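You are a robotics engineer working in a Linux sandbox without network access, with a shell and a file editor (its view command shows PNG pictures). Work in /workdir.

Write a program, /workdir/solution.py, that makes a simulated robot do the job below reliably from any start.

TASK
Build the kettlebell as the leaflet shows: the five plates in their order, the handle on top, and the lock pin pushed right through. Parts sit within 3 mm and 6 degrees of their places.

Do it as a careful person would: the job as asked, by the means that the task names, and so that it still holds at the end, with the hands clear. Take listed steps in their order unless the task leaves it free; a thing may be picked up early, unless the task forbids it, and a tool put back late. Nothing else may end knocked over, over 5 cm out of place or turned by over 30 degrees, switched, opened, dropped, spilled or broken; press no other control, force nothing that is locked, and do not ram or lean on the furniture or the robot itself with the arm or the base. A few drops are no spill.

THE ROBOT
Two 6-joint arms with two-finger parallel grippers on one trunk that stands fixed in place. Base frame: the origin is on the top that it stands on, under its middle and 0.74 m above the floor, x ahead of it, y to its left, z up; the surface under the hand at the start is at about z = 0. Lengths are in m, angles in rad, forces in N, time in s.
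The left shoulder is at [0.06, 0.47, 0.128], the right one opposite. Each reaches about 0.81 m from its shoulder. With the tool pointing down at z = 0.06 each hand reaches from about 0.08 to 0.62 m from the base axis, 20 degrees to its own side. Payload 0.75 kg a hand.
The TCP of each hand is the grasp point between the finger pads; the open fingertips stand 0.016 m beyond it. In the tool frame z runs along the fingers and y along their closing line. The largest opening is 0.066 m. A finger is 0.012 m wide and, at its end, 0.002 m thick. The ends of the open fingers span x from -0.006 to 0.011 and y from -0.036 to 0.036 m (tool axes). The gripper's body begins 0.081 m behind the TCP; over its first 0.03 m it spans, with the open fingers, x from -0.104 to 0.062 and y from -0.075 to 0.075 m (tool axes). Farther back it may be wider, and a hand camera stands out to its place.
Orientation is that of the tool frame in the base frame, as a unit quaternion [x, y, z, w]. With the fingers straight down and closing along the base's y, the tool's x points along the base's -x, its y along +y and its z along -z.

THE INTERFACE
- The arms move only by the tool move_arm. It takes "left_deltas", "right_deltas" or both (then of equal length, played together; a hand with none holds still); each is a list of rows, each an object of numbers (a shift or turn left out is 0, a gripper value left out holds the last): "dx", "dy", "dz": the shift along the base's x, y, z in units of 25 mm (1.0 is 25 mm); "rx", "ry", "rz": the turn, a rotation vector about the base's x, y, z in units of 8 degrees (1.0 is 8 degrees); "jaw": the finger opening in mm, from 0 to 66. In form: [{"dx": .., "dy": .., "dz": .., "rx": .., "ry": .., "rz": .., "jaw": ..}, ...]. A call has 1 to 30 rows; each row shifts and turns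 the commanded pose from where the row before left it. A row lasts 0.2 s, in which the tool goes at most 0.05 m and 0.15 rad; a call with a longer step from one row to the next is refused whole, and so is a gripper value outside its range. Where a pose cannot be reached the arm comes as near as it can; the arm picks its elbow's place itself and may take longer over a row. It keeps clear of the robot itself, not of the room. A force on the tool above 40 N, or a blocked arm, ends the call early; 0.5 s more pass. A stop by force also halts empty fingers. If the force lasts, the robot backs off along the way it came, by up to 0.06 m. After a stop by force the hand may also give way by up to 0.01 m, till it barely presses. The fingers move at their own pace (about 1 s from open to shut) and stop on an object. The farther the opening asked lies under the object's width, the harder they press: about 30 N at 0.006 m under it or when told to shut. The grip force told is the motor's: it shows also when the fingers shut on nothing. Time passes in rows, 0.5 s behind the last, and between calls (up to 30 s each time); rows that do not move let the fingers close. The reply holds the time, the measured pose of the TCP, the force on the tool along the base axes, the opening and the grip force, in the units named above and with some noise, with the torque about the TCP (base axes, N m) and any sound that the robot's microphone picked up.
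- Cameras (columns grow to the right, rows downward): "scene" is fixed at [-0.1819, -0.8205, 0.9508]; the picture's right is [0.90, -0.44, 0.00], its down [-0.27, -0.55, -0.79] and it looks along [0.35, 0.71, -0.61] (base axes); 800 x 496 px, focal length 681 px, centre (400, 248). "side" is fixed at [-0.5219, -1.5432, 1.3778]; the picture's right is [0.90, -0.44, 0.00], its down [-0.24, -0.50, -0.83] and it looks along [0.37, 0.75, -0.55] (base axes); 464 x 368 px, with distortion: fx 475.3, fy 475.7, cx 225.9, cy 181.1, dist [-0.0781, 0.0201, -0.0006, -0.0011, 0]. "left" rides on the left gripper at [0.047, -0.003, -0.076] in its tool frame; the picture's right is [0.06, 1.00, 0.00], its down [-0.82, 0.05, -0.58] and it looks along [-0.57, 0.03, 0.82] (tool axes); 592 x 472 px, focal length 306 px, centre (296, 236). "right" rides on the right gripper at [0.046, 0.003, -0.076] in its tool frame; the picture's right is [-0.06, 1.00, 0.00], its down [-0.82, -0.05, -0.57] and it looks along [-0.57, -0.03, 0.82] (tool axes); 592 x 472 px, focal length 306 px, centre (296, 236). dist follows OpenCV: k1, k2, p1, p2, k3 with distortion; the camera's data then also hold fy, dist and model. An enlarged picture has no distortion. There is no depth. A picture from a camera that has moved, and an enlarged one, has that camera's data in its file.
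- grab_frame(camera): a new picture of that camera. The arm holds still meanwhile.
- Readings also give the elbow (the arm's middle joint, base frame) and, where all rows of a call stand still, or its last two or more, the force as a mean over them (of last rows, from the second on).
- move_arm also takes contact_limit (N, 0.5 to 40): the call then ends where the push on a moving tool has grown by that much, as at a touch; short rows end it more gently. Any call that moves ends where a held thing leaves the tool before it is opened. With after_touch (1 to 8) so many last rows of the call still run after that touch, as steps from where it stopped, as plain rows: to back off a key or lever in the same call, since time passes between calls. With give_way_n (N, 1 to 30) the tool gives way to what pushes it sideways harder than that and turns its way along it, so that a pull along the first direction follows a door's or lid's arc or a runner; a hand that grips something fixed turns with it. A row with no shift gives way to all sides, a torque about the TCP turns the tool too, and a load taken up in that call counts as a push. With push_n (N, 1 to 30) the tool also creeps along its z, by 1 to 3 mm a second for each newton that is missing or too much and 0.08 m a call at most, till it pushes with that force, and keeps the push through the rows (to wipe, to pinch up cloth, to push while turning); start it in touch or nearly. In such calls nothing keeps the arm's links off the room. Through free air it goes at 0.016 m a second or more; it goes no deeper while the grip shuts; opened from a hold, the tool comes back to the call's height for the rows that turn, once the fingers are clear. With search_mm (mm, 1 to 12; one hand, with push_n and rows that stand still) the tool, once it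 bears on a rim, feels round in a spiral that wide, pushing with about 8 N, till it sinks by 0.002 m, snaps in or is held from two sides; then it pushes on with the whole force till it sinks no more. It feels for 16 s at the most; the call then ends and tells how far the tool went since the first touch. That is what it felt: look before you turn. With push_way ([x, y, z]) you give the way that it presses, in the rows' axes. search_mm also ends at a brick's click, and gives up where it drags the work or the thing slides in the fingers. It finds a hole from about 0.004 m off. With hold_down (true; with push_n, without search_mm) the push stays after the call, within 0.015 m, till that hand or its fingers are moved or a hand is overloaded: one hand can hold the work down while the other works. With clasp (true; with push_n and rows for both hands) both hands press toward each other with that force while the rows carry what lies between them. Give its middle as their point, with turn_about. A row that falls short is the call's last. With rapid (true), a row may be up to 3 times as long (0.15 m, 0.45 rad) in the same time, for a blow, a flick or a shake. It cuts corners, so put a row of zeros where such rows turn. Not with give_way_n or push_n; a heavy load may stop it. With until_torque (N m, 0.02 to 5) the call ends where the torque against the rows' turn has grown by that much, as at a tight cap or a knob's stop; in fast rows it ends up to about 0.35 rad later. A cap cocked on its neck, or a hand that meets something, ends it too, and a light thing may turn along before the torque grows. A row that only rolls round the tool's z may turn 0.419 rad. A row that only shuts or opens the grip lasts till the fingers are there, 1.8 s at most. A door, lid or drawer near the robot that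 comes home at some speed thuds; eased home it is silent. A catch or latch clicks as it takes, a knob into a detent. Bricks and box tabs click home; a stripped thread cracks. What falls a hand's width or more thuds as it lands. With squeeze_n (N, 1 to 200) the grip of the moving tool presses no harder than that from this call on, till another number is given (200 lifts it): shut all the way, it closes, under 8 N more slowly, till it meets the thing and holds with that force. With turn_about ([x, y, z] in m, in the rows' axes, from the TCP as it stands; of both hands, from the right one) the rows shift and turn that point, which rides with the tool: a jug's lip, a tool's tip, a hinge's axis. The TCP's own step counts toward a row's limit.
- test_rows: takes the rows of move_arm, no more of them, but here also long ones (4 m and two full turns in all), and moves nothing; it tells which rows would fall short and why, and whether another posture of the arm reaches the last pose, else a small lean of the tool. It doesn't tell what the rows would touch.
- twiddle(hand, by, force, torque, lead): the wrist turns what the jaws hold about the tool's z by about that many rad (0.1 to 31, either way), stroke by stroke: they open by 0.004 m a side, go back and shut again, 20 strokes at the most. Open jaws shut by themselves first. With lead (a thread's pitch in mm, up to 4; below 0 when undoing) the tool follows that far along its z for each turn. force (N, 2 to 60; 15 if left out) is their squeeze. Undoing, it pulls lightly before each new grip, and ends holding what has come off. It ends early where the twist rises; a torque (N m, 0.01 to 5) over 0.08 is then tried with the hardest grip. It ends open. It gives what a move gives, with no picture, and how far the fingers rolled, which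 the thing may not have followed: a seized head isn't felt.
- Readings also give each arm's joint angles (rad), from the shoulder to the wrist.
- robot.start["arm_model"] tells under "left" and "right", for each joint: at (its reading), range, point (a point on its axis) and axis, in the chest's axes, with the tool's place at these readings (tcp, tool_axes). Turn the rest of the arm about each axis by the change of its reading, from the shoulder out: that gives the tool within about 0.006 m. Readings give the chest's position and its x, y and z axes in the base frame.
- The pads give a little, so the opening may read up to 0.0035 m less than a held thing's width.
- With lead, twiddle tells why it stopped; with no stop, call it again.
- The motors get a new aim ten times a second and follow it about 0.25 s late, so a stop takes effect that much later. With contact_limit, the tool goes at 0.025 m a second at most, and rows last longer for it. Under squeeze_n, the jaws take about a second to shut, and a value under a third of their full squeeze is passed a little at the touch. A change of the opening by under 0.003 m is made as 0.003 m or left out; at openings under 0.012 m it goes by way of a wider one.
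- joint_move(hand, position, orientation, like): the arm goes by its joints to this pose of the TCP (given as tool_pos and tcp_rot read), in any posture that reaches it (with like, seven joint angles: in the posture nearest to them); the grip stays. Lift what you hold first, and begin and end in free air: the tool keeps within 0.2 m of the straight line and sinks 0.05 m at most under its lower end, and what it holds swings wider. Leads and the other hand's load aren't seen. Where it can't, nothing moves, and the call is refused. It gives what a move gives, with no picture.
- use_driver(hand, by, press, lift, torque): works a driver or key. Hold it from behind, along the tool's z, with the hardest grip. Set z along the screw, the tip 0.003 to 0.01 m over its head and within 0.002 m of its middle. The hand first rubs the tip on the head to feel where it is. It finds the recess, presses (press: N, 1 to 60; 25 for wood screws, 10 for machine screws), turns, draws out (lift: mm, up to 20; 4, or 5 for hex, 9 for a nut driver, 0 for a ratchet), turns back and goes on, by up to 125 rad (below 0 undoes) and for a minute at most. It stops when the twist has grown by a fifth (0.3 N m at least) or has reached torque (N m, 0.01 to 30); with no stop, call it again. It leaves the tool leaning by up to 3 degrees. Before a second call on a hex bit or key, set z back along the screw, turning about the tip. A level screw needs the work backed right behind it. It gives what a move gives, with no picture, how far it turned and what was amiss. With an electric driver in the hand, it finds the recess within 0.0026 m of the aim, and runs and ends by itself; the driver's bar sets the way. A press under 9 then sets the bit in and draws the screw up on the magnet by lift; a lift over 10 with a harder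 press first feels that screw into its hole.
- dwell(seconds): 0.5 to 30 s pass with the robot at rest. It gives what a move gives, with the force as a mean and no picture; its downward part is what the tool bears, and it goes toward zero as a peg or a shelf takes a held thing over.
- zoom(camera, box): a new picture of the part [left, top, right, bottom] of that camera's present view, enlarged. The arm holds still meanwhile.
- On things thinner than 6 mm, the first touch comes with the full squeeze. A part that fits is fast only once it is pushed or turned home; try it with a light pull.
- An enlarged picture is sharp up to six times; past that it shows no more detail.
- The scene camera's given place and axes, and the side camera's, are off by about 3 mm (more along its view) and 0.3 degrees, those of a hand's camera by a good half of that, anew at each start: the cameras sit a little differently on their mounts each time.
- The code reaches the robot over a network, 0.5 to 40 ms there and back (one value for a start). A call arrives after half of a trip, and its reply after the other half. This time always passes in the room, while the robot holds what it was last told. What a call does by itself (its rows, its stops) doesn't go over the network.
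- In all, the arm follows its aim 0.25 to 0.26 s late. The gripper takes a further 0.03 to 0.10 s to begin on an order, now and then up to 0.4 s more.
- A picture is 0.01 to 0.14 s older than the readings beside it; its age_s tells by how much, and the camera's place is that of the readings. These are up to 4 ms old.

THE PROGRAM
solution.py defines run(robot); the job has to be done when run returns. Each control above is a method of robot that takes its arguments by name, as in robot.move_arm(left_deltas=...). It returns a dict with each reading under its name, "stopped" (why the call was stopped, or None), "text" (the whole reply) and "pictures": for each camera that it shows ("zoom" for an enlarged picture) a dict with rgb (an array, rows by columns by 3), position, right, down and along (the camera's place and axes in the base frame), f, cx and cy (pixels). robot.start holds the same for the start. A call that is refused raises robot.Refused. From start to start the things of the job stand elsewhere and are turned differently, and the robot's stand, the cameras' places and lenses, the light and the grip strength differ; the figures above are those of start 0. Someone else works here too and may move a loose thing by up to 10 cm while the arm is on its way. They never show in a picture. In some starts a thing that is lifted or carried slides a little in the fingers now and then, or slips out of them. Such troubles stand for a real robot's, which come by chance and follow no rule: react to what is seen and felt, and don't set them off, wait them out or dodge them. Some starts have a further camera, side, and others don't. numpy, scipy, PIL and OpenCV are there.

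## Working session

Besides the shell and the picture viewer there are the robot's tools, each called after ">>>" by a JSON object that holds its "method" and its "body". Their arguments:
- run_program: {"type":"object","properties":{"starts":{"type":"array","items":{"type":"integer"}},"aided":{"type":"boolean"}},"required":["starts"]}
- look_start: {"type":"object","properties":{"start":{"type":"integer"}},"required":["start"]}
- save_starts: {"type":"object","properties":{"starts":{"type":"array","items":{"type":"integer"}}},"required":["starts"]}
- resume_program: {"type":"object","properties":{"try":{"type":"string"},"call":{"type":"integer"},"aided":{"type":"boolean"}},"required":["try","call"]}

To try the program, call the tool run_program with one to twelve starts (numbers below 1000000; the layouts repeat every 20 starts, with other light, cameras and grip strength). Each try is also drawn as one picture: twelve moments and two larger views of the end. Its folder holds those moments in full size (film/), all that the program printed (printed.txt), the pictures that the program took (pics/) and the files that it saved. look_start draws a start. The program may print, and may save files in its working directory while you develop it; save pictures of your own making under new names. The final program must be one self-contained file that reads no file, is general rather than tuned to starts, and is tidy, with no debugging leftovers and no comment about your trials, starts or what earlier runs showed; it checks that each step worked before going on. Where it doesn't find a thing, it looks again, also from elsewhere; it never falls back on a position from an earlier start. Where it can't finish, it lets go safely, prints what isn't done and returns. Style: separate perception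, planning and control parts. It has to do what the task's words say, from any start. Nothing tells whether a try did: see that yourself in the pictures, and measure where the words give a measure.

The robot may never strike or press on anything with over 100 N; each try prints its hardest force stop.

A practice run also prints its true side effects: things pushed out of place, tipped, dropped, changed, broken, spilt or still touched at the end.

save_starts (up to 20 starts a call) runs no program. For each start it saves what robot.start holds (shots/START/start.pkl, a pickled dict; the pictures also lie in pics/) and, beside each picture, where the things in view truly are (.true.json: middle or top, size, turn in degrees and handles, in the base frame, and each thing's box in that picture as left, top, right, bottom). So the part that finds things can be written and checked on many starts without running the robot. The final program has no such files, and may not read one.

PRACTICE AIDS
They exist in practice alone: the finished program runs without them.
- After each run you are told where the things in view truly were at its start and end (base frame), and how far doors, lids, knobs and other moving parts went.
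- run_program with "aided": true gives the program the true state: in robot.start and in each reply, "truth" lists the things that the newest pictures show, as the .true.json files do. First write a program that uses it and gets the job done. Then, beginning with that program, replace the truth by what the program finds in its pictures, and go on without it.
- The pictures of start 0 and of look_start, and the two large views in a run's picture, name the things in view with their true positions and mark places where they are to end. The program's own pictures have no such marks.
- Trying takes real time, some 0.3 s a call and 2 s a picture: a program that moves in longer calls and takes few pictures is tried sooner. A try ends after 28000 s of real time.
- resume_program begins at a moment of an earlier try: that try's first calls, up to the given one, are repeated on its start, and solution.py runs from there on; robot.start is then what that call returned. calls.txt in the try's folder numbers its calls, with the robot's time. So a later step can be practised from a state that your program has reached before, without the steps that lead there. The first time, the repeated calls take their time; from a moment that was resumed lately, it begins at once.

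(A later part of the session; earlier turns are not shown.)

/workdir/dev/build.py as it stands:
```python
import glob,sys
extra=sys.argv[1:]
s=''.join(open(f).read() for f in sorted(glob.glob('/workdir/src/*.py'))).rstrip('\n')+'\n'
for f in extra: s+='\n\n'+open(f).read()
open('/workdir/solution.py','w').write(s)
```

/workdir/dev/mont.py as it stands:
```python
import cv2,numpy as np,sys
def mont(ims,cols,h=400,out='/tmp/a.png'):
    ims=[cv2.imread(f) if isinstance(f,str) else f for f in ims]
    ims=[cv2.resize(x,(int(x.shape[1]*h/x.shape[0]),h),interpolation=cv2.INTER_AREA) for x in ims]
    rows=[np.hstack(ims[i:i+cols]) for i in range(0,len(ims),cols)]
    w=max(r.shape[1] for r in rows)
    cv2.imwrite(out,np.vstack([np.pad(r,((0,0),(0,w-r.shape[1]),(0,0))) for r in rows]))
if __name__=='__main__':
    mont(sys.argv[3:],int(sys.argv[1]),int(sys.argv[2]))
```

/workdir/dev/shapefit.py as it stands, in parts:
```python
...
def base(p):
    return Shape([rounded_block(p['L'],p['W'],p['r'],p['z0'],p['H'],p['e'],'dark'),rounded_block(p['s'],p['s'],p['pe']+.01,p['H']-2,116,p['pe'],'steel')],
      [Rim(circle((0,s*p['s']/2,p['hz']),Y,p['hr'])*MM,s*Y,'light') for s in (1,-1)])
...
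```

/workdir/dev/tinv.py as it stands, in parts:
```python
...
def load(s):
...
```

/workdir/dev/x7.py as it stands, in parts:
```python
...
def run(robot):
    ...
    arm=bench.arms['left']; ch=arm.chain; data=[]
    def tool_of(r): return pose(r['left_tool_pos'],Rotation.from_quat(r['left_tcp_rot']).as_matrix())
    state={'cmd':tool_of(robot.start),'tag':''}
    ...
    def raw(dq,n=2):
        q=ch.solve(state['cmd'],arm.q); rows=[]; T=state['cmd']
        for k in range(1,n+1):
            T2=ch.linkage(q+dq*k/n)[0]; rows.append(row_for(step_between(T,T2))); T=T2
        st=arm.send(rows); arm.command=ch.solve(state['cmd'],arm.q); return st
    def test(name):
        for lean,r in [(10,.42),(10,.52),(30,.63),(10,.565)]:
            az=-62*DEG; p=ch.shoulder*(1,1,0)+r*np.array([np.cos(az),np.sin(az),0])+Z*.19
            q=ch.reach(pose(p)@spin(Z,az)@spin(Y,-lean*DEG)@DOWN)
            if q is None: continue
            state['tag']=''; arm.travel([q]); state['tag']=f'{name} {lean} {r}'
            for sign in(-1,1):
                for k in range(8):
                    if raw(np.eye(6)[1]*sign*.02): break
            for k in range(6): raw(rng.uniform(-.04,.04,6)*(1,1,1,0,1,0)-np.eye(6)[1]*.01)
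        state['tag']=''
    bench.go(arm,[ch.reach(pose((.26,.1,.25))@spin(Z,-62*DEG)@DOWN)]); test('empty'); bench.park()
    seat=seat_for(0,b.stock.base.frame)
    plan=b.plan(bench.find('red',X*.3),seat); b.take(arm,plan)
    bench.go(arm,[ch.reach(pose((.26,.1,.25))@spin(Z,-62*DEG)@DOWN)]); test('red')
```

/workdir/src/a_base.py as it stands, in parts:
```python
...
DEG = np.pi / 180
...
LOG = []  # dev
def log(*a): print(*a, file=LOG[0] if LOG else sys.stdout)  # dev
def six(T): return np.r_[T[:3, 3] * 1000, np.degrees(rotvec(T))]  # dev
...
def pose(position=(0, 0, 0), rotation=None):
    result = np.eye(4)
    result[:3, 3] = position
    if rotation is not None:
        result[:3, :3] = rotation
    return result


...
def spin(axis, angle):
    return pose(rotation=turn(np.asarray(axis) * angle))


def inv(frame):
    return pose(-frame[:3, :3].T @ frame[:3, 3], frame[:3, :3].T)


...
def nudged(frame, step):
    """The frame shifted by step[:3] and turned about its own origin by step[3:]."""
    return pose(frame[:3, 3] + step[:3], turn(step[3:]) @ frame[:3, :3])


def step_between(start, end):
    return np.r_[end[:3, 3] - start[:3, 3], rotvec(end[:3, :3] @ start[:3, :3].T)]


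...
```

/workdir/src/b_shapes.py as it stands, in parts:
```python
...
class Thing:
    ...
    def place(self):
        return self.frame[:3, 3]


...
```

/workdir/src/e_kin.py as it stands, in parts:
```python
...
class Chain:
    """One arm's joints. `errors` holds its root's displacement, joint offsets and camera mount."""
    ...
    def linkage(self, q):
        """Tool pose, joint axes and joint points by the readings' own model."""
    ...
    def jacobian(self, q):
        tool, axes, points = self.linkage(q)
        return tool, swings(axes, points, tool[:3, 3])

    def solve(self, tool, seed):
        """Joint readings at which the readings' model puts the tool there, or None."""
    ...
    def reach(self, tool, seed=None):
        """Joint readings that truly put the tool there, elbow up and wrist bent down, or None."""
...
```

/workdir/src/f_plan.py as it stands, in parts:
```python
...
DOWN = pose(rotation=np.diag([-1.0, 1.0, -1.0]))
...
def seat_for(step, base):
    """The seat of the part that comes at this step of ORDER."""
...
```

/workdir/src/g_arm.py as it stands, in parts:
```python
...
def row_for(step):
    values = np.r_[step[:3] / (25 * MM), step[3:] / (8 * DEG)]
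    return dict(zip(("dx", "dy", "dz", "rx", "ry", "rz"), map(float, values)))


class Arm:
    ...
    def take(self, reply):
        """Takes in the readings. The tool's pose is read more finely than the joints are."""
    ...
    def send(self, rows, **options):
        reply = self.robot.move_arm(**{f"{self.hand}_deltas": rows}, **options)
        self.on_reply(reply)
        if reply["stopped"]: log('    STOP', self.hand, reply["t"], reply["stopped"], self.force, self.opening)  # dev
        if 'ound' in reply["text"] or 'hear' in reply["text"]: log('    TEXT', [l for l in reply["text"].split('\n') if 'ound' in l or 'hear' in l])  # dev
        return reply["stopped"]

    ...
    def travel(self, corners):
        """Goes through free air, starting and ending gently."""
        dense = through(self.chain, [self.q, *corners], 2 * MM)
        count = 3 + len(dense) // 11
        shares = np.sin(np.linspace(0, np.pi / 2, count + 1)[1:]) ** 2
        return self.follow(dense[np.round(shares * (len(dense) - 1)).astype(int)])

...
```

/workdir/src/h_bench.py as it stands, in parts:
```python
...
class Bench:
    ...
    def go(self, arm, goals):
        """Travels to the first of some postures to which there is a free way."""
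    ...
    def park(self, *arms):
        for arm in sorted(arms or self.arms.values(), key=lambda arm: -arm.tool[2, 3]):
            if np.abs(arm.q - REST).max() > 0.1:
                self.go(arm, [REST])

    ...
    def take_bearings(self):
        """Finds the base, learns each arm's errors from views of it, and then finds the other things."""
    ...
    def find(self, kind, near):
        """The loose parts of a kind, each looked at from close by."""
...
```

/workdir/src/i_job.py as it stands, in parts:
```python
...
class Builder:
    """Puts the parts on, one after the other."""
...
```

```bash
cd /workdir && export OMP_NUM_THREADS=1 && cat > dev/t5.py <<'E'
exec(open('/workdir/dev/lib.py').read())
np.set_printoptions(precision=1,suppress=True,linewidth=200)
st=pickle.load(open('shots/0/start.pkl','rb')); ch=Chain(st['arm_model']['left'],pose(st['chest position']))
D=pickle.load(open(sys.argv[1],'rb')); last=None; pq=None
for tag,qc,qm,F,T,stop in D:
    if tag and sys.argv[2] in tag:
        if tag!=last: print(tag,qm/DEG)
        J=ch.jacobian(qm)[1]; tau=J.T@np.r_[F,T]
        print('  moved',((qm-pq)*1000)[[1,2,4]],'lead',((qc-qm)*1000)[[1,2,4]],'tau',np.round(tau[[1,2,4]],2),stop or '')
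    last=tag; pq=qm
E
python3 dev/t5.py runs/018_start0/log.pkl empty | awk 'NR<=23 || NR>46'
```

```text
empty 10 0.42 [62.9  5.1 90.2 -0.1 69.6  2.2]
  moved [-27.5  11.1 -13.1] lead [-17.1 -10.6   4.2] tau [-0.1 -2.5 -1.7] 
  moved [-14.8  -2.3   3. ] lead [-22.3  -8.3   1.1] tau [-0.1 -1.7 -1.2] 
  moved [-21.1   0.9  -0.5] lead [-21.1  -9.2   1.6] tau [ 0.9 -0.7 -1. ] 
  moved [-17.6  -2.2   1.8] lead [-23.6  -7.   -0.2] tau [ 0.4 -1.1 -1.1] 
  moved [-20.3   0.3   0.9] lead [-23.2  -7.3  -1. ] tau [ 0.7 -0.7 -0.9] 
  moved [-22.1   1.8  -1.2] lead [-21.1  -9.1   0.1] tau [ 0.7 -0.5 -0.7] 
  moved [-20.1  -0.3  -0.3] lead [-21.   -8.8   0.4] tau [ 0.5 -1.1 -0.9] 
  moved [-20.4  -1.2   2.6] lead [-20.6  -7.5  -2.1] tau [ 0.3 -1.2 -1. ] 
  moved [-1.2  2.3 -4.6] lead [ 0.5 -9.8  2.5] tau [-0.6 -1.8 -0.9] 
  moved [ 5.  -0.3 -1.6] lead [15.5 -9.5  4. ] tau [-1.  -1.1 -0.3] 
  moved [19.9  1.7 -1.2] lead [ 15.6 -11.2   5.2] tau [-1.  -0.7  0. ] 
  moved [21.7 -1.   1.4] lead [ 13.9 -10.2   3.8] tau [-0.7 -0.3  0.1] 
  moved [17.1  4.2 -4.4] lead [ 16.8 -14.4   8.2] tau [-1.  -0.3  0.3] 
  moved [20.7 -2.3  3.4] lead [ 16.1 -12.1   4.8] tau [-0.9 -0.4  0.2] 
  moved [19.5  1.7 -2.6] lead [ 16.6 -13.8   7.4] tau [-0.7 -0.4  0.1] 
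  moved [20.3 -1.   0.2] lead [ 16.3 -12.8   7.2] tau [-0.5 -0.5 -0.1] 
  moved [ -1.  -29.8  29.3] lead [-11.1 -19.7   3. ] tau [1.2 1.4 0.3] 
  moved [-0.2 -0.7 11.5] lead [ -2.6 -15.5  16.8] tau [-0.1 -1.2 -0.9] 
  moved [-27.9   5.5  37.5] lead [-22.   -2.7   8.3] tau [-0.1 -2.5 -1.9] 
  moved [-17.2 -22.2  18.7] lead [-21.1 -18.2   3.2] tau [ 0.9  0.2 -0.2] 
  moved [-20.3  23.8   8.8] lead [-20.1  -2.2   9.3] tau [-0.5 -2.6 -1.8] 
  moved [-17.9 -12.9  10.4] lead [-21.1 -18.5   0.9] tau [1.6 1.5 0.3] 
empty 30 0.63 [62.9 38.4 44.5 -0.2 63.   2.4]
  moved [ 0.9 -8.8 -0.8] lead [ -3.5 -39.4  14.6] tau [1.4 2.1 1.5] 
  moved [ 0.  -6.4  0.8] lead [-23.5 -33.   13.8] tau [-0.9 -2.5 -2.1] 
  moved [-12.5  -2.1  -0.8] lead [-31.  -31.   14.6] tau [-0.3 -2.2 -2. ] 
  moved [-27.    5.9  -6.9] lead [-24.  -36.9  21.5] tau [-1.3 -3.4 -2.7] 
  moved [-12.1  -3.7   4.9] lead [-31.9 -33.1  16.6] tau [ 1.5 -0.  -0.7] 
  moved [-20.2 -10.2   3.9] lead [-31.7 -22.9  12.7] tau [-1.3 -3.5 -2.9] 
  moved [-19.    6.   -0.6] lead [-32.8 -29.   13.2] tau [ 1.4  0.  -0.6] 
  moved [-24.1  -3.6   1.4] lead [-28.6 -25.4  11.9] tau [-1.4 -3.7 -3.1] 
  moved [-2.2  5.1 -2.9] lead [ -6.5 -30.5  14.8] tau [2.1 2.9 1.9] 
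  moved [-1.   4.7 -8.1] lead [ 14.5 -35.2  22.9] tau [-1.2 -0.5  0.1] 
  moved [15.3  1.6  0.4] lead [ 19.2 -36.7  22.6] tau [-0.8 -0.5 -0.1] 
  moved [24.6  2.   4.1] lead [ 14.6 -38.7  18.4] tau [1.4 2.9 2.2] 
  moved [17.3  1.1 -2.3] lead [ 17.3 -39.9  20.7] tau [0.9 2.  1.5] 
  moved [16.5 -1.  -3.1] lead [ 20.7 -38.9  23.9] tau [-1.8 -1.6 -0.7] 
  moved [27.4 -0.7  7. ] lead [ 13.4 -38.2  16.8] tau [1.9 3.6 2.7] 
  moved [16.7 -0.2 -4.1] lead [ 16.6 -38.   20.9] tau [-0.5  0.6  0.8] 
  moved [23.9  5.   2. ] lead [ 19.1 -43.   28.5] tau [-0.1  0.7  0.7] 
  moved [ 4.4  7.6 11.2] lead [  1.5 -30.   19.7] tau [-1.4 -2.1 -1.5] 
  moved [ -0.6  25.9 -32.5] lead [ 10.8 -39.   21.3] tau [-2.  -2.2 -1.1] 
  moved [ 18.5 -25.9  31.3] lead [ 19.8 -52.   28.5] tau [1.3 2.5 1.8] 
  moved [33.   4.4 10.2] lead [ 14.6 -25.1  16.7] tau [-1.6 -1.4 -0.6] 
  moved [22.2 -0.2 -4.6] lead [ 16.3 -43.6  16.7] tau [1.  2.6 2.2] 
empty 10 0.565 [63.  39.8 37.6 -0.2 88.7  2.6]
  moved [-13.2 -16.   13. ] lead [-25.6 -45.8  23.1] tau [ 2.   1.  -0.1] 
  moved [-22.8  -0.9   1.3] lead [-22.8 -44.9  21.8] tau [ 1.3 -0.1 -0.9] 
  moved [-11.4 -12.5   8.2] lead [-31.5 -32.4  13.6] tau [ 1.9  0.8 -0.2] 
  moved [-22.1  -0.8   0.1] lead [-29.3 -31.6  13.5] tau [2.2 1.7 0.6] 
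  moved [-23.2  -4.    0.7] lead [-26.2 -27.6  12.9] tau [-0.7 -2.  -2.1] 
  moved [-22.   -0.   -3.5] lead [-24.2 -27.6  16.4] tau [-2.2 -3.9 -3.2] 
  moved [-13.2  -3.2   7. ] lead [-31.  -24.4   9.4] tau [ 0.4 -1.1 -1.6] 
  moved [-24.7   5.7  -4.9] lead [-26.4 -30.1  14.4] tau [ 0.8 -0.  -0.6] 
  moved [-2.8  3.   1.1] lead [ -3.6 -33.1  13.2] tau [2.4 3.  2. ] 
  moved [ 3.6 -5.5 -1.2] lead [ 12.8 -27.6  14.4] tau [-0.7 -0.3  0.1] 
  moved [  9.4  22.4 -11.6] lead [ 23.4 -50.   25.9] tau [1.9 3.4 2.7] 
  moved [ 23.1 -12.9   8. ] lead [ 20.3 -37.   17.9] tau [-0.3  0.1  0.4] 
  moved [26.3  0.9  0.8] lead [ 13.9 -38.   17.1] tau [2.1 3.6 3. ] 
  moved [ 9.6  3.4 -4.5] lead [ 24.3 -41.3  21.6] tau [-1.1 -0.6 -0. ] 
  moved [29.8 -4.3  6.4] lead [ 14.5 -37.1  15.2] tau [2.1 3.6 2.9] 
  moved [20.1 -5.8  0.2] lead [ 14.4 -31.3  15. ] tau [-1.1 -0.6  0.1] 
  moved [ 3.3 22.3 10.1] lead [ 19.7 -44.4  22.5] tau [1.1 2.5 2.2] 
  moved [ 7.4 27.3 21.2] lead [  3.3 -37.3  28.5] tau [-1.5 -2.4 -1.8] 
  moved [ 0.6 22.6 -4.2] lead [-12.9 -22.6  13.5] tau [-1.3 -2.8 -2.4] 
  moved [-13.9 -18.    7.5] lead [-30.9 -34.7  12.8] tau [1.9 1.3 0.3] 
  moved [ -9.4 -10.4  14.3] lead [-26.7 -41.2  24. ] tau [ 1.9  0.8 -0.3] 
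  moved [-22.5  -8.9  27. ] lead [-24.6 -28.   24.9] tau [-0.9 -2.9 -3. ] 
```

View /workdir/runs/018_start0/film.png

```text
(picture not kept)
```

```bash
cd /workdir && python3 - <<'E'
s=open('dev/x7.py').read()
s=s[:s.index("    bench.go(arm,[ch.reach(pose((.26,.1,.25))@spin(Z,-62*DEG)@DOWN)]); test('empty')")]
s=s.replace("[(10,.42),(10,.52),(30,.63),(10,.565)]","[(10,.42),(30,.6),(50,.66),(30,.63),(10,.565)]").replace("+Z*.19","+Z*(.19 if name=='red' else .3)").replace("for k in range(6): raw(","for k in range(0): raw(")
s+='''    name='handle' if bench.find('handle',X*.3)[0].place[1]>-.02 else 'red'
    seat=seat_for(5 if name=='handle' else 0,b.stock.base.frame)
    plan=b.plan(bench.find(name,X*.3),seat); log(plan.hand,six(plan.grasp)); b.take(arm,plan)
    bench.go(arm,[ch.reach(pose((.26,.1,.3))@spin(Z,-62*DEG)@DOWN)]); test(name)
'''
open('dev/x8.py','w').write(s)
E
python3 dev/build.py dev/x8.py
```

```text
(no output)
```

>>> {"method": "run_program", "body": {"starts": [4,12]}}

```text
start 4: the program ran to its end; ended at 366 s after 150 calls; force stops 1, the hardest at 40 N; side effects: kb plate2 is still touched; picture: runs/019_start4/film.png
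truly, at the start (base frame, m): teal weight plate middle [0.203, 0.376, 0.007], turned 179.0 degrees; yellow weight plate middle [0.457, 0.007, 0.007], turned -29.0 degrees; red weight plate middle [0.463, 0.363, 0.007], turned -111.0 degrees; yellow weight plate middle [0.325, 0.345, 0.007], turned -101.0 degrees; teal weight plate middle [0.211, -0.062, 0.007], turned -112.0 degrees; kettlebell handle middle [0.438, -0.121, 0.06], turned 178.0 degrees; lock pin middle [0.332, -0.2, 0.021], turned -90.0 degrees; kettlebell base middle [0.346, 0.13, 0.058], turned -90.0 degrees
truly, at the end (base frame, m): teal weight plate middle [0.203, 0.376, 0.007], turned 179.0 degrees; yellow weight plate middle [0.457, 0.007, 0.007], turned -29.0 degrees; red weight plate middle [0.327, -0.058, 0.007], turned -61.0 degrees; yellow weight plate middle [0.325, 0.345, 0.007], turned -101.0 degrees; teal weight plate middle [0.211, -0.062, 0.007], turned -112.0 degrees; kettlebell handle middle [0.444, -0.141, 0.06], turned -136.0 degrees; lock pin middle [0.332, -0.2, 0.02], turned -90.0 degrees; kettlebell base middle [0.346, 0.13, 0.058], turned -90.0 degrees; leaflet middle [0.668, 0.193, 0.133], turned -89.0 degrees

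start 12: the program ran to its end; ended at 303 s after 102 calls; force stops 0; side effects: kb handle is still touched; picture: runs/019_start12/film.png
truly, at the start (base frame, m): teal weight plate middle [0.259, 0.311, 0.007], turned 72.0 degrees; yellow weight plate middle [0.363, -0.017, 0.007], turned -102.0 degrees; red weight plate middle [0.488, 0.354, 0.007], turned 31.0 degrees; yellow weight plate middle [0.361, 0.418, 0.007], turned -96.0 degrees; teal weight plate middle [0.167, 0.054, 0.007], turned -13.0 degrees; kettlebell handle middle [0.533, 0.022, 0.06], turned 105.0 degrees; lock pin middle [0.332, -0.2, 0.021], turned -90.0 degrees; kettlebell base middle [0.346, 0.13, 0.058], turned -90.0 degrees
truly, at the end (base frame, m): teal weight plate middle [0.259, 0.311, 0.007], turned 72.0 degrees; yellow weight plate middle [0.363, -0.017, 0.007], turned -102.0 degrees; red weight plate middle [0.488, 0.354, 0.007], turned 31.0 degrees; yellow weight plate middle [0.361, 0.418, 0.007], turned -96.0 degrees; teal weight plate middle [0.167, 0.054, 0.007], turned -13.0 degrees; kettlebell handle middle [0.398, -0.138, 0.279], turned -62.0 degrees; lock pin middle [0.332, -0.2, 0.021], turned -90.0 degrees; kettlebell base middle [0.346, 0.13, 0.058], turned -90.0 degrees
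```

```bash
cd /workdir && export OMP_NUM_THREADS=1; python3 dev/t5.py runs/019_start4/log.pkl red | cut -c1-150; grep -E "STOP|  at " runs/019_start4/out.txt | cut -c1-300
```

```text
red 10 0.42 [63.7  5.3 91.6 -3.2 75.3  1.7]
  moved [-19.8   6.2  -5.4] lead [-42.8  -8.4  -2.5] tau [ 3.3  1.3 -0.8] 
  moved [-24.6   0.5  -2.7] lead [-38.2  -8.9   0.2] tau [ 2.5 -0.2 -1.3] 
  moved [-21.1   2.   -0.3] lead [-37.1 -10.9   0.5] tau [ 2.4  0.1 -1. ] 
  moved [-21.8  -0.1   2.9] lead [-35.3 -10.7  -2.4] tau [ 2.2  0.  -1. ] 
  moved [-13.9   0.8   1. ] lead [-41.4 -11.5  -3.3] tau [ 3.7  2.3 -0.2] 
  moved [-18.6  -2.7   3.3] lead [-42.8  -8.9  -6.6] tau [ 3.8  2.6 -0. ] 
  moved [-24.9   2.9  -4.2] lead [-37.9 -11.8  -2.4] tau [ 3.   1.5 -0.4] 
  moved [-13.6  -4.5   6.1] lead [-44.2  -7.3  -8.6] tau [ 3.8  2.7 -0.1] 
  moved [-2.   1.6 -6.7] lead [-22.2  -8.9  -1.8] tau [ 2.1  0.9 -0.3] 
  moved [ 0.7 -0.9  1.4] lead [-2.9 -8.  -3.2] tau [1.4 1.5 0.4] 
  moved [13.   0.6 -4.8] lead [ 4.1 -8.6  1.6] tau [1.2 1.5 0.6] 
  moved [25.1  0.4  0.7] lead [-1.1 -9.   0.9] tau [2.  2.7 0.9] 
  moved [14.6  0.7 -2.2] lead [ 4.4 -9.7  3.1] tau [1.1 1.1 0.4] 
  moved [23.7 -0.5  3. ] lead [ 0.6 -9.2  0.1] tau [2.2 2.6 0.7] 
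  moved [18.  -1.3  2.3] lead [ 2.6 -7.9 -2.3] tau [1.4 1.5 0.4] 
  moved [18.7  3.1 -4.6] lead [  4.  -10.9   2.3] tau [1.8 1.7 0.3] 
red 30 0.6 [62.9 28.9 60.9 -1.5 61.4 -0.6]
  moved [ 0.8 -8.5  3.1] lead [-25.8 -19.   -6.5] tau [4.4 3.7 1.4] 
  moved [ 0.5  1.4 -6.7] lead [-46.2 -20.4   0.1] tau [ 4.   1.2 -0.6] 
  moved [-13.    3.9  -2.7] lead [-53.2 -24.4   2.8] tau [ 3.4 -0.1 -1.4] 
  moved [-15.1   0.1  -0.3] lead [-58.1 -24.5   3.1] tau [ 4.8  2.2 -0.1] 
  moved [-20.7  -0.5   6.1] lead [-57.5 -23.9  -3. ] tau [5.3 3.2 0.5] 
  moved [-20.3  -1.4  -1.7] lead [-57.2 -22.6  -1.3] tau [5.  2.4 0.1] 
  moved [-22.5   0.8  -5.7] lead [-54.6 -23.4   4.4] tau [ 4.4  1.2 -0.7] 
  moved [-18.6   0.6   0.3] lead [-56.  -24.    4.1] tau [ 4.7  1.9 -0.3] 
  moved [ 0.2 -2.   1.8] lead [-36.3 -22.    2.3] tau [ 3.1  1.4 -0. ] 
  moved [ 0.4 -3.8  4.7] lead [-16.7 -18.2  -2.4] tau [4.7 5.7 2.9] 
  moved [ 9.6  0.9 -3.4] lead [ -6.3 -19.1   1. ] tau [3.1 3.6 1.7] 
  moved [21.1 -1.7  2.7] lead [ -7.4 -17.4  -1.6] tau [3.2 3.6 1.8] 
  moved [14.8  0.4 -0.6] lead [ -2.2 -17.8  -1. ] tau [0.8 0.5 0.2] 
  moved [18.7  3.3 -0.5] lead [ -0.9 -21.1  -0.6] tau [3.  2.5 0.9] 
  moved [18.9  3.4 -4.3] lead [  0.2 -24.5   3.8] tau [2.9 2.8 1.2] 
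  moved [21.  -0.6 -1. ] lead [ -0.8 -23.8   4.7] tau [2.4 2.5 1.2] 
red 50 0.66 [63.  32.8 63.7 -2.4 35.6 -0.3]
  moved [ 0.8  2.3 -9.1] lead [-34.5  -9.1  -7.8] tau [4.1 2.8 0.9] 
  moved [-0.9  5.1 -6.1] lead [-53.6 -14.2  -1.7] tau [ 4.2  0.9 -0.4] 
  moved [-1.  -0.2  6.9] lead [-72.7 -14.   -8.6] tau [6.2 2.9 0.4] 
  moved [-0.  -0.4 -1.5] lead [-92.6 -13.6  -7.1] tau [ 6.6  1.2 -0.8] 
  moved [-0.5  0.6 -1.9] lead [-112.1  -14.2   -5.2] tau [ 7.   0.2 -1.7] 
  moved [-1.8  8.5  0. ] lead [0. 0. 0.] tau [2.4 1.  0.2] stopped in row 2 (left hand): the arm was blocked; the commanded pose is now the measured o
  moved [16.4 -2.1  5.3] lead [ 3.6  2.1 -5.3] tau [2.4 2.2 0.9] 
  moved [19.5  4.6 -1.7] lead [ 4.1 -2.4 -3.6] tau [3.4 3.5 1.6] 
  moved [17.1 -0.5 -2.7] lead [ 7.  -1.9 -1. ] tau [1.9 1.2 0.5] 
  moved [15.6 10.6 -7.7] lead [ 11.5 -12.5   6.7] tau [2.2 1.4 0.4] 
  moved [ 4.5  3.9 -2.2] lead [ 27.  -16.4   8.9] tau [-0.7  0.9  0.9] 
  moved [ 1.5  0.  -4.4] lead [ 45.5 -16.4  13.3] tau [-5.1 -1.2  0.5] 
  moved [45.3 -0.6  5.6] lead [ 20.2 -15.8   7.6] tau [1.1 2.  0.9] 
  moved [20.3  4.7 -4.4] lead [ 19.8 -20.5  12. ] tau [2.  1.1 0.3] 
red 30 0.63 [63.8 41.4 41.5 -4.4 69.7  1.7]
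  moved [  0.3 -32.   27.4] lead [-102.6   28.1  -20.5] tau [ 4.9  0.1 -2.4] 
  moved [ -0.4 -18.4   4.7] lead [-122.2   46.5  -25.2] tau [ 6.6  1.8 -1.6] 
  moved [  3.3 -12.3  18.1] lead [0. 0. 0.] tau [3.6 3.5 1.9] stopped in row 2 (left hand): the arm was blocked; the commanded pose is now the measure
  moved [15.9  6.9 -5. ] lead [ 4.1 -6.9  5. ] tau [3.9 3.8 2.1] 
  moved [22.7 -0.7  1.4] lead [ 1.4 -6.3  3.6] tau [5.5 5.7 3.4] 
  moved [  4.7  14.3 -11.3] lead [ 16.7 -20.6  14.9] tau [2.5 1.9 0.8] 
  moved [21.1  1.6  1.1] lead [ 15.6 -22.2  13.8] tau [2.5 1.9 0.7] 
  moved [13.3 14.6 -9.8] lead [ 22.3 -36.8  23.7] tau [2.7 2.4 1.2] 
  moved [15.   9.5 -7. ] lead [ 27.3 -46.2  30.7] tau [1.4 0.7 0. ] 
  moved [21.5  0.8  1.6] lead [ 25.8 -47.   29. ] tau [2.9 2.8 1.5] 
  moved [12.  11.9 -6.4] lead [ 33.8 -58.9  35.5] tau [3.1 2.3 0.8] 
red 10 0.565 [64.  49.  39.7 -4.3 81.5  1.5]
  moved [-2.   5.3 -6.1] lead [-18.   -5.3   6.1] tau [ 1.8 -0.4 -1.4] 
  moved [ 2.  -4.3  7.8] lead [-40.   -1.   -1.7] tau [ 3.8  1.4 -0.7] 
  moved [-0.8 -0.3  1.2] lead [-59.3  -0.8  -2.9] tau [ 5.5  2.8 -0. ] 
  moved [ 1.  -4.9  1.3] lead [-80.2   4.2  -4.2] tau [ 4.2  0.1 -2.4] 
  moved [-3.4  4.2 -8.2] lead [-96.8  -0.1   3.9] tau [ 2.4 -3.5 -5.4] 
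  moved [  1.3 -24.7  19.9] lead [-118.2   24.6  -16. ] tau [ 5.5  0.3 -3. ] 
  moved [-2.6  4.5 -7.4] lead [0. 0. 0.] tau [3.1 2.7 1.3] stopped in row 2 (left hand): the force on the tool passed its limit at 40 N (the readings 
  moved [14.6  8.9 -6. ] lead [ 5.4 -8.9  6. ] tau [4.2 3.5 1.5] 
  moved [10.  13.2 -8.7] lead [ 15.4 -22.1  14.8] tau [ 1.6  0.5 -0.2] 
  moved [20.4  4.2  3.2] lead [ 15.  -26.2  11.6] tau [3.2 3.  1.7] 
  moved [19.9 -0.5 -1.1] lead [ 15.1 -25.7  12.7] tau [2.7 2.5 1.3] 
  moved [21.2  0.   3.8] lead [ 13.9 -25.7   8.9] tau [4.5 4.4 2.4] 
  moved [11.   7.8 -8.7] lead [ 22.9 -33.5  17.6] tau [ 1.9  0.6 -0.4] 
  moved [17.9  4.4 -3.4] lead [ 25.  -37.9  21. ] tau [ 1.8  0.7 -0.2] 
  moved [ 2.5  1.6 -2.9] lead [ 42.6 -39.5  23.9] tau [-1.3  1.7  2.4] 
    STOP left 329.6 stopped in row 2 (left hand): the arm was blocked; the commanded pose is now the measured one [ 1.3 -3.4 -3. ] 0.0558
    STOP left 343.0 stopped in row 2 (left hand): the arm was blocked; the commanded pose is now the measured one [-3.5  7.4 -6.6] 0.0558
    STOP left 352.2 stopped in row 7 (left hand): the arm was blocked; the commanded pose is now the measured one [ 1.6 -2.4 -2.9] 0.0558
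      at [64.  49.1 39.4 -4.3 81.9  1.5] to [63.2 40.6 36.4 -2.9 95.2  0.3] n 10 [array([ -0.2,   1.6,   0.4,  -0.1, -10.9,   0.2]), array([  0.1,  -4. ,   2.9,  -0.5, -10.1,   0.6]), array([-0.1, -6.1,  1.2, -0. , -3.6,  0.2]), array([-0.3, -8.7, -0.9,  0.5,  4.7, -0.3]), array([ -0.4, -10.7,  -2.6
    STOP left 359.0 stopped in row 2 (left hand): the force on the tool passed its limit at 40 N (the readings are from after the stop); the commanded pose is now the measured one [-2.4  5.8 -5. ] 0.0558
```

```bash
cd /workdir && export OMP_NUM_THREADS=1; python3 dev/t5.py runs/019_start12/log.pkl handle | cut -c1-150 | awk 'NR%17==1 || NR%17==7|| NR%17==8|| NR%17==9|| NR%17==15|| NR%17==16'; tail -n +4 runs/019_start12/out.txt | cut -c1-200
```

```text
handle 10 0.42 [62.6  5.5 67.9 -0.6 94.7  1.2]
  moved [-15.1  -0.3   3.9] lead [-36.6 -11.    1.2] tau [ 2.3  0.7 -0.6] 
  moved [-24.8  -0.    1.1] lead [-31.8 -10.9   0.1] tau [ 2.3  0.3 -0.8] 
  moved [-19.1  -0.6  -1. ] lead [-32.8 -10.3   1.2] tau [ 1.9  0.  -0.9] 
  moved [25.  -0.5  3.4] lead [  1.9 -12.1  -1.4] tau [2.5 4.1 2. ] 
  moved [12.9 -0.6 -5.2] lead [  9.  -11.6   3.8] tau [1.3 1.6 0.7] 
handle 50 0.66 [62.2 33.5 38.9  0.2 55.6  1.2]
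  moved [-23.5   1.4   1.6] lead [-54.2 -22.1   4.3] tau [ 3.7  1.  -0.6] 
  moved [-20.3   3.4   1.2] lead [-53.9 -25.5   3. ] tau [ 2.8 -0.1 -1.3] 
  moved [-26.7   5.4  -9.3] lead [-47.2 -30.9  12.3] tau [ 2.9  0.2 -1.1] 
  moved [14.3  3.9 -1.1] lead [ 10.2 -43.7  21.2] tau [0.6 0.2 0.1] 
  moved [19.8  2.4  0.4] lead [ 10.5 -46.   20.9] tau [1.2 1.  0.6] 
  inspect handle [533.2  23.9   0.2   0.   -0.2 104.8] [(array([532.6,  22.6,   0.2,  -0.2,   0.2, 104.7]), np.float64(4.0))]
left [   2.5    1.5  109.1   -7.  -148.    26.1]
    hover (array([ 0. , -0.4, -1.7, -0.2, -0.1,  0.1]), np.float64(0.99), 91)
    down 45 [-0.6  0.6  5.7 -0.5 -0.2 -0.2] [-5.5  4.  -1.6]
    down 28 [-0.3 -0.8  5.3 -0.5 -0.5 -0.2] [-7.4  7.5  0.2]
    hover (array([-0.2, -0.1,  0.4, -0.2, -0.3, -0.2]), np.float64(0.99), 82)
    down 14 [-0.4  0.6  0.1  0.3 -0.1  0.1] [-7.2  6.8 -0.2]
    down 5 [ 0.2 -0.2  0.3 -0.  -0.1  0.1] [-7.   5.2 -0.7]
    down 0 [ 0.6 -1.1  0.  -0.4 -0.1  0.2] [-8.7  7.4 -1.9]
    hover (array([-0.2,  0.3,  0.6,  0.3,  0.2,  0.3]), np.float64(0.99), 84)
    grip 0.0244 [ 0.6 -0.9 -0.5 -0.6 -0.2 -0.1] [-7.8  6.5  0.2]
      sight handle anchor 0.00 0 [0. 0. 0. 0. 0. 0.] part 1.00 57 [-0.1  0.1 -0.1  0.3  0.2  0. ] sd [1.1 1.  1.1 0.7 0.5 0.4]
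    gauge [-0.1  0.1 -0.1  0.3  0.2  0. ]
```

```bash
cd /workdir && export OMP_NUM_THREADS=1 && cat > dev/t6.py <<'E'
exec(open('/workdir/dev/lib.py').read())
np.set_printoptions(precision=1,suppress=True,linewidth=200)
st=pickle.load(open('shots/0/start.pkl','rb')); ch=Chain(st['arm_model']['left'],pose(st['chest position']))
def moments(q,m):
    tool,axes,pts=ch.linkage(q); e,w,t=pts[2],pts[4],tool[:3,3]
    def about(j,masses): return sum(mm*(np.cross(p-pts[j],-Z)@axes[j]) for mm,p in masses)
    arm=np.array([0,about(1,[(.8,e),(.76,w),(.4,t)]),about(2,[(.76,w),(.4,t)]),about(3,[(.4,t)]),about(4,[(.4,t)]),0])
    load=np.array([0]+[about(j,[(m,t)]) for j in range(1,6)])
    return arm,load
rows=[]
runs=['018_start0','019_start4','019_start12']
for r,run in enumerate(runs):
    D=pickle.load(open(f'runs/{run}/log.pkl','rb')); pq=None;pc=None; m=0
    for tag,qc,qm,F,T,stop in D:
        if stop: break
        if tag and qc is not None:
            m={'em':0,'re':.62,'ha':.45}[tag[:2]]
            if not ('50' in tag and m>.5):
              a,l=moments(qm,m); Ji=np.linalg.inv(ch.jacobian(qm)[1])
              for j in (0,1,2,4):
                if abs(qm[j]-pq[j])>.008 and np.sign(qc[j]-pc[j])==np.sign(qm[j]-pq[j]) and abs(qc[j]-pc[j])>.008: rows.append((r,j,np.sign(qm[j]-pq[j]),a[j],l[j],Ji[j],(qc-qm)[j]))
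        pq=qm;pc=qc
A=[];y=[];J=[]
for r,j,s,a,l,ji,lead in rows:
    x=np.zeros(18+4*6); x[6*r:6*r+6]=ji; x[18+4*j:22+4*j]=[s,s*abs(a+l),a,l]; A.append(x); y.append(lead); J.append(j)
A=np.array(A);y=np.array(y);J=np.array(J)
reg=np.r_[np.tile([.5,.5,.5,.2,.2,.2],3),np.ones(24)*.05]
p=np.linalg.solve(A.T@A+np.diag(reg**2),A.T@y); res=y-A@p
print(p[:18].reshape(3,6)*1000)
for j in(0,1,2,4): print(j,(J==j).sum(),'f0 f1 armsag loadsag',p[18+4*j:22+4*j]*1000,'rms',res[J==j].std()*1000)
E
python3 dev/t6.py; ls runs/*/log.pkl
```

```text
[[-0.3 -2.  -4.9 13.8  6.4  1.7]
 [-1.8  3.  -7.4 -2.6 -1.9  0.7]
 [ 0.7 -1.2 -6.7 -1.   0.3  1. ]]
0 16 f0 f1 armsag loadsag [3.3 0.  0.  0. ] rms 1.4643146215852876
1 115 f0 f1 armsag loadsag [ 11.1  14.6 -33.6  40.5] rms 3.0279668103870168
2 15 f0 f1 armsag loadsag [-10.9  45.3 -25.8   0. ] rms 5.827044242704887
4 15 f0 f1 armsag loadsag [  4.1 -25.2  19.5   0. ] rms 3.519520369451139
runs/004_start2/log.pkl
runs/004_start4/log.pkl
runs/004_start9/log.pkl
runs/005_start17/log.pkl
runs/005_start3/log.pkl
runs/005_start6/log.pkl
runs/006_start9/log.pkl
runs/007_start23/log.pkl
runs/007_start9/log.pkl
runs/010_start3/log.pkl
runs/018_start0/log.pkl
runs/019_start12/log.pkl
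runs/019_start4/log.pkl
```

```bash
cd /workdir && cat > dev/x9.py <<'E'
import pickle
def run(robot):
    LOG.append(open('out.txt','w',buffering=1))
    b=Builder(robot); bench=b.bench; data=[]
    def tool_of(r,h): return pose(r[h+'_tool_pos'],Rotation.from_quat(r[h+'_tcp_rot']).as_matrix())
    cmd={h:tool_of(robot.start,h) for h in('left','right')}; epoch={'left':0,'right':0}
    class R:
        def __getattr__(s,n): return getattr(robot,n)
        def move_arm(s,**k):
            r=robot.move_arm(**k)
            for h in cmd:
                for row in k.get(h+'_deltas',()):
                    cmd[h]=nudged(cmd[h],np.r_[[row.get(a,0)*.025 for a in('dx','dy','dz')],[row.get(a,0)*8*DEG for a in('rx','ry','rz')]])
                if r['stopped']: cmd[h]=tool_of(r,h); epoch[h]+=1
            return r
    for arm in bench.arms.values(): arm.robot=R()
    rng=np.random.default_rng(1)
    def test(arm,m,n):
        ch=arm.chain; h=arm.hand; sg=-1 if h=='left' else 1
        for i in range(n):
            while True:
                az=sg*rng.uniform(45,70)*DEG; r=rng.uniform(.25,.64); p=ch.shoulder*(1,1,0)+r*np.array([np.cos(az),np.sin(az),0])+Z*rng.uniform(.21,.25)
                q=ch.reach(pose(p)@spin(Z,az)@spin(X,rng.uniform(-.4,.4))@spin(Y,-rng.uniform(-10,45)*DEG)@spin(Z,rng.uniform(-1,1))@DOWN)
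                if q is None or q[2]<.8: continue
                t,_,pts=ch.linkage(q); rr=[np.linalg.norm((x-ch.shoulder)[:2]) for x in(pts[2],pts[4],t[:3,3])]
                if np.dot(rr,[.8,.76,.4+m])<1.12: break
            arm.travel([q])
            for k in range(4):
                q0=arm.q.copy(); c0=ch.solve(cmd[h],q0); dq=rng.choice([-1,1],6)*rng.uniform(.035,.06,6); dq[1]=(-1)**k*.075*(1 if i%2 else -1)
                rows=[]; T=cmd[h]
                for s in np.arange(1,5)/4:
                    T2=ch.linkage(c0+dq*s)[0]; rows.append(row_for(step_between(T,T2))); T=T2
                st=arm.send(rows); arm.command=ch.solve(cmd[h],arm.q)
                if arm.load and arm.opening<.04: return
                if not st: data.append((h,epoch[h],m,arm.command.copy(),arm.q.copy(),arm.q-q0,dq))
            pickle.dump(data,open('log.pkl','wb'))
    bench.take_bearings()
    for arm in bench.arms.values():
        bench.park(); bench.go(arm,[arm.chain.reach(pose((.26,.1 if arm.hand=='left' else -.1,.3))@DOWN)]); test(arm,0,10)
    bench.park(); arm=bench.arms['left']
    plan=b.plan(bench.find('red',X*.3),seat_for(0,b.stock.base.frame)); b.take(arm,plan)
    bench.go(arm,[arm.chain.reach(pose((.26,.1,.25))@spin(Z,-62*DEG)@DOWN)]); test(arm,.62,10)
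E
python3 dev/build.py dev/x9.py
```

```text
(no output)
```

>>> {"method": "run_program", "body": {"starts": [4,12,7]}}

```text
start 4: the program ran to its end; ended at 634 s after 235 calls; force stops 0; side effects: kb plate2 is still touched; picture: runs/020_start4/film.png
truly, at the start (base frame, m): teal weight plate middle [0.203, 0.376, 0.007], turned 179.0 degrees; yellow weight plate middle [0.457, 0.007, 0.007], turned -29.0 degrees; red weight plate middle [0.463, 0.363, 0.007], turned -111.0 degrees; yellow weight plate middle [0.325, 0.345, 0.007], turned -101.0 degrees; teal weight plate middle [0.211, -0.062, 0.007], turned -112.0 degrees; kettlebell handle middle [0.438, -0.121, 0.06], turned 178.0 degrees; lock pin middle [0.332, -0.2, 0.021], turned -90.0 degrees; kettlebell base middle [0.346, 0.13, 0.058], turned -90.0 degrees
truly, at the end (base frame, m): teal weight plate middle [0.203, 0.376, 0.007], turned 179.0 degrees; yellow weight plate middle [0.457, 0.007, 0.007], turned -29.0 degrees; red weight plate middle [0.259, 0.225, 0.299], turned -66.0 degrees; yellow weight plate middle [0.325, 0.345, 0.007], turned -101.0 degrees; teal weight plate middle [0.211, -0.062, 0.007], turned -112.0 degrees; kettlebell handle middle [0.438, -0.121, 0.06], turned 178.0 degrees; lock pin middle [0.332, -0.2, 0.021], turned -90.0 degrees; kettlebell base middle [0.346, 0.13, 0.058], turned -90.0 degrees

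start 12: the program crashed; ended at 550 s after 192 calls; force stops 0; side effects: none; picture: runs/020_start12/film.png
truly, at the start (base frame, m): teal weight plate middle [0.259, 0.311, 0.007], turned 72.0 degrees; yellow weight plate middle [0.363, -0.017, 0.007], turned -102.0 degrees; red weight plate middle [0.488, 0.354, 0.007], turned 31.0 degrees; yellow weight plate middle [0.361, 0.418, 0.007], turned -96.0 degrees; teal weight plate middle [0.167, 0.054, 0.007], turned -13.0 degrees; kettlebell handle middle [0.533, 0.022, 0.06], turned 105.0 degrees; lock pin middle [0.332, -0.2, 0.021], turned -90.0 degrees; kettlebell base middle [0.346, 0.13, 0.058], turned -90.0 degrees
truly, at the end (base frame, m): teal weight plate middle [0.259, 0.311, 0.007], turned 72.0 degrees; yellow weight plate middle [0.363, -0.017, 0.007], turned -102.0 degrees; red weight plate middle [0.247, 0.047, 0.016], turned -18.0 degrees; yellow weight plate middle [0.361, 0.418, 0.007], turned -96.0 degrees; teal weight plate middle [0.167, 0.055, 0.007], turned -12.0 degrees; kettlebell handle middle [0.533, 0.022, 0.06], turned 105.0 degrees; lock pin middle [0.332, -0.2, 0.021], turned -90.0 degrees; kettlebell base middle [0.346, 0.13, 0.058], turned -90.0 degrees
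Traceback (most recent call last):
  File "solution.py", line 1790, in run
    bench.go(arm,[arm.chain.reach(pose((.26,.1,.25))@spin(Z,-62*DEG)@DOWN)]); test(arm,.62,10)
                                                                              ~~~~^^^^^^^^^^^^
  File "solution.py", line 1775, in test
    arm.travel([q])
    ~~~~~~~~~~^^^^^
  File "solution.py", line 1347, in travel
    return self.follow(dense[np.round(shares * (len(dense) - 1)).astype(int)])
           ~~~~~~~~~~~^^^^^^^^^^^^^^^^^^^^^^^^^^^^^^^^^^^^^^^^^^^^^^^^^^^^^^^^
  File "solution.py", line 1333, in follow
    raise Setback(f"the {kind} part slipped out of the {self.hand} hand")
<run_path>.Setback: the red part slipped out of the left hand

start 7: the program crashed; ended at 579 s after 197 calls; force stops 0; side effects: none; picture: runs/020_start7/film.png
truly, at the start (base frame, m): teal weight plate middle [0.057, 0.202, 0.007], turned 96.0 degrees; yellow weight plate middle [0.21, -0.118, 0.007], turned 104.0 degrees; red weight plate middle [0.283, 0.36, 0.007], turned 159.0 degrees; yellow weight plate middle [0.257, 0.21, 0.007], turned -14.0 degrees; teal weight plate middle [0.021, -0.165, 0.007], turned 87.0 degrees; kettlebell handle middle [0.38, -0.166, 0.06], turned -101.0 degrees; lock pin middle [0.182, -0.25, 0.021], turned -90.0 degrees; kettlebell base middle [0.196, 0.08, 0.058], turned -90.0 degrees; leaflet middle [0.51, 0.22, 0.133], turned -80.0 degrees
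truly, at the end (base frame, m): teal weight plate middle [0.057, 0.202, 0.007], turned 96.0 degrees; yellow weight plate middle [0.21, -0.118, 0.007], turned 104.0 degrees; red weight plate middle [0.301, 0.118, 0.014], turned 108.0 degrees; yellow weight plate middle [0.257, 0.21, 0.007], turned -13.0 degrees; teal weight plate middle [0.021, -0.165, 0.007], turned 87.0 degrees; kettlebell handle middle [0.38, -0.166, 0.06], turned -101.0 degrees; lock pin middle [0.182, -0.25, 0.021], turned -90.0 degrees; kettlebell base middle [0.196, 0.08, 0.058], turned -90.0 degrees; leaflet middle [0.51, 0.22, 0.133], turned -80.0 degrees
Traceback (most recent call last):
  File "solution.py", line 1790, in run
    bench.go(arm,[arm.chain.reach(pose((.26,.1,.25))@spin(Z,-62*DEG)@DOWN)]); test(arm,.62,10)
                                                                              ~~~~^^^^^^^^^^^^
  File "solution.py", line 1775, in test
    arm.travel([q])
    ~~~~~~~~~~^^^^^
  File "solution.py", line 1347, in travel
    return self.follow(dense[np.round(shares * (len(dense) - 1)).astype(int)])
           ~~~~~~~~~~~^^^^^^^^^^^^^^^^^^^^^^^^^^^^^^^^^^^^^^^^^^^^^^^^^^^^^^^^
  File "solution.py", line 1333, in follow
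    raise Setback(f"the {kind} part slipped out of the {self.hand} hand")
<run_path>.Setback: the red part slipped out of the left hand
```

```bash
cd /workdir && export OMP_NUM_THREADS=1; for r in 018_start0 020_start12 020_start7; do echo $r; grep -E "grip|gauge|STOP|  at " runs/$r/out.txt | cut -c1-250; tail -n 14 runs/$r/calls.txt | tr '\n' ';'; echo; done
cat > dev/t6.py <<'E'
exec(open('/workdir/dev/lib.py').read())
np.set_printoptions(precision=1,suppress=True,linewidth=200)
def moments(ch,q,m):
    tool,axes,pts=ch.linkage(q); e,w,t=pts[2],pts[4],tool[:3,3]
    def about(j,masses): return sum(mm*(np.cross(p-pts[j],-Z)@axes[j]) for mm,p in masses)
    arm=np.array([0,about(1,[(.8,e),(.76,w),(.4,t)]),about(2,[(.76,w),(.4,t)]),about(3,[(.4,t)]),about(4,[(.4,t)]),0])
    load=np.array([0]+[about(j,[(m,t)]) for j in range(1,6)])
    return arm,load
def fit(sets):
    rows=[]; keys={}
    for run,hand in sets:
        st=pickle.load(open(f'shots/{run.split("start")[1]}/start.pkl','rb')); ch=Chain(st['arm_model'][hand],pose(st['chest position']))
        for h,ep,m,qc,qm,mv,dq in pickle.load(open(f'runs/{run}/log.pkl','rb')):
            if h!=hand: continue
            r=keys.setdefault((run,h,ep),len(keys)); a,l=moments(ch,qm,m); Ji=np.linalg.inv(ch.jacobian(qm)[1])
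            for j in range(6):
                if mv[j]*np.sign(dq[j])>.012: rows.append((r,j,np.sign(dq[j]),a[j],l[j],Ji[j],(qc-qm)[j]))
    n=6*len(keys); A=[];y=[];J=[]
    for r,j,s,a,l,ji,lead in rows:
        x=np.zeros(n+24); x[6*r:6*r+6]=ji; x[n+4*j:n+4+4*j]=[s,s*abs(a+l),a,l]; A.append(x); y.append(lead); J.append(j)
    A=np.array(A);y=np.array(y);J=np.array(J)
    reg=np.r_[np.tile([.5,.5,.5,.2,.2,.2],len(keys)),np.ones(24)*.1]
    p=np.linalg.solve(A.T@A+np.diag(reg**2),A.T@y); res=y-A@p
    return p[:n].reshape(-1,6)*1000,p[n:].reshape(6,4)*1000,[res[J==j].std()*1000 for j in range(6)]
S=[(f'020_start{s}',h) for s in(4,12,7) for h in('left','right')]
b,p,r=fit(S); print(b); print(np.c_[p,r])
for s in S:
    b,p,r=fit([s]); print(s,'fric',p[:,0]+p[:,1]*np.array([0,.65,.4,0,.03,0]),'rms',np.array(r))
E
python3 dev/t6.py
```

```text
018_start0
    grip 0.0558 [-0.4  0.5 -0.9 -0.4  0.   0.3] [-3.5  0.1  7.8]
    gauge [-0.1  1.1 -0.   0.  -0.5  0.1]
    STOP left 389.1 stopped in row 30 (left hand): the held thing left the tool; the commanded pose is now the measured one [-0.6 -1.   0.2] 0.0
      at [59.1 11.  69.9 -0.3 92.8  4.6] to [62.5 12.6 69.1 -0.1 94.1  1.9] n 34 [array([-45.2,   2.8,  33.1,  -6. , -42.7,  29.9]), array([-45.2,   2.5,  32.6,  -6. , -41.9,  29.8]), array([-45.3,   1.6,  31.3,  -5.9, -39.6,  29.6]), array([-45.3,  
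151 366.0 s grab_frame;152 371.9 s move_arm;153 372.0 s grab_frame;154 373.2 s move_arm;155 374.6 s move_arm;156 374.7 s grab_frame;157 375.9 s move_arm;158 377.0 s move_arm;159 378.0 s move_arm;160 378.0 s grab_frame;161 379.5 s move_arm;162 381.1 s move_arm;163 381.1 s grab_frame;164 389.1 s move_arm;
020_start12
    grip 0.0557 [-0.5 -0.9 -1.7  0.   0.2 -0.1] [ 5.2 -0.7 11. ]
    gauge [ 0.3 -0.5 -0.3  0.2 -0.1  0. ]
    STOP left 550.3 stopped in row 9 (left hand): the held thing left the tool; the commanded pose is now the measured one [ 0.7 -1.4  0.6] 0.0
      at [ 78.5  21.   57.7  -8.6  90.9 -20.2] to [ 60.8  -3.9 100.  -19.3  49.6 -13.1] n 33 [array([ 3.1,  0.7, -7.6,  1.1,  6.8, -0.9]), array([ 2.8,  2. , -6.7,  0.8,  6.5, -0.9]), array([ 2.3,  1.3, -5.4,  0.5,  5.2, -0.7]), array([ 1.4, -0. , -3
179 516.8 s grab_frame;180 524.8 s move_arm;181 526.7 s move_arm;182 530.9 s move_arm;183 532.2 s move_arm;184 533.5 s move_arm;185 534.9 s move_arm;186 536.2 s move_arm;187 542.2 s move_arm;188 543.5 s move_arm;189 544.9 s move_arm;190 546.2 s move_arm;191 547.6 s move_arm;192 550.3 s move_arm;
020_start7
    grip 0.0558 [-0.2  0.2 -0.3 -0.2 -0.   0.2] [-1.8 -1.2  5.8]
    gauge [ 0.4  0.7  0.  -0.2 -0.1 -0.1]
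    STOP left 579.3 stopped in row 26 (left hand): the held thing left the tool; the commanded pose is now the measured one [-1.5  1.6 -2. ] 0.0
      at [ 64.7   0.7  91.1 -18.2  58.6 -18.5] to [ 61.1  -3.7  99.9 -20.5  49.7 -16. ] n 34 [array([ 17.4,  21.2, -42.3,   9.3,  40.4,  -6.4]), array([ 17.3,  22.2, -41.2,   9.1,  40.6,  -6.5]), array([ 16.7,  21.5, -39.9,   8.7,  39.3,  -6.3]), arr
184 540.9 s grab_frame;185 548.9 s move_arm;186 552.8 s move_arm;187 556.9 s move_arm;188 558.3 s move_arm;189 559.6 s move_arm;190 560.9 s move_arm;191 562.2 s move_arm;192 568.0 s move_arm;193 569.3 s move_arm;194 570.6 s move_arm;195 571.9 s move_arm;196 573.2 s move_arm;197 579.3 s move_arm;
[[  1.8  -1.8  -5.1   6.5  -3.8   2.1]
 [  0.3   1.  -12.7 -18.2 -14.3  -3.8]
 [  1.2  -1.8  -3.6   7.9  -7.7   3.8]
 [ -1.1   1.1  -4.3  -0.8   1.4   1.5]
 [  0.2  -1.3  -4.2   7.6  -6.3   4.1]
 [  0.8   1.  -13.1 -21.7 -17.2  -4. ]]
[[   2.3    0.     0.     0.     5.2]
 [  10.    15.4  -32.6  -42.9    5.8]
 [  10.1   -3.   -27.6  -14.1    8.7]
 [   2.7    6.4 -192.9  -94.6    6.9]
 [   5.9   -4.8  295.6 -217.2    9.2]
 [   1.9    0.1    0.    -0.4    9.3]]
('020_start4', 'left') fric [ 3.4 20.4  7.9  2.5  4.3  2.1] rms [4.9 4.6 7.9 5.6 6.3 7.1]
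('020_start4', 'right') fric [ 0.4 19.9  7.3  2.6  7.6  2.5] rms [ 6.6  9.  11.2  8.  13.7 12.2]
('020_start12', 'left') fric [ 3.1 21.   7.3  3.3  4.5  1.2] rms [3.5 3.8 6.9 6.5 6.1 8. ]
('020_start12', 'right') fric [ 1.1 22.3  8.3  2.1  6.8  2.8] rms [ 6.   2.6  4.5  8.1  4.9 10.9]
('020_start7', 'left') fric [ 2.2 18.7  7.3  3.   4.8  2.2] rms [2.6 3.2 6.3 3.9 5.3 5.5]
('020_start7', 'right') fric [ 1.9 19.   7.5  2.8  7.4  0.6] rms [ 5.4  8.9 10.2  7.5 14.8 11. ]
```

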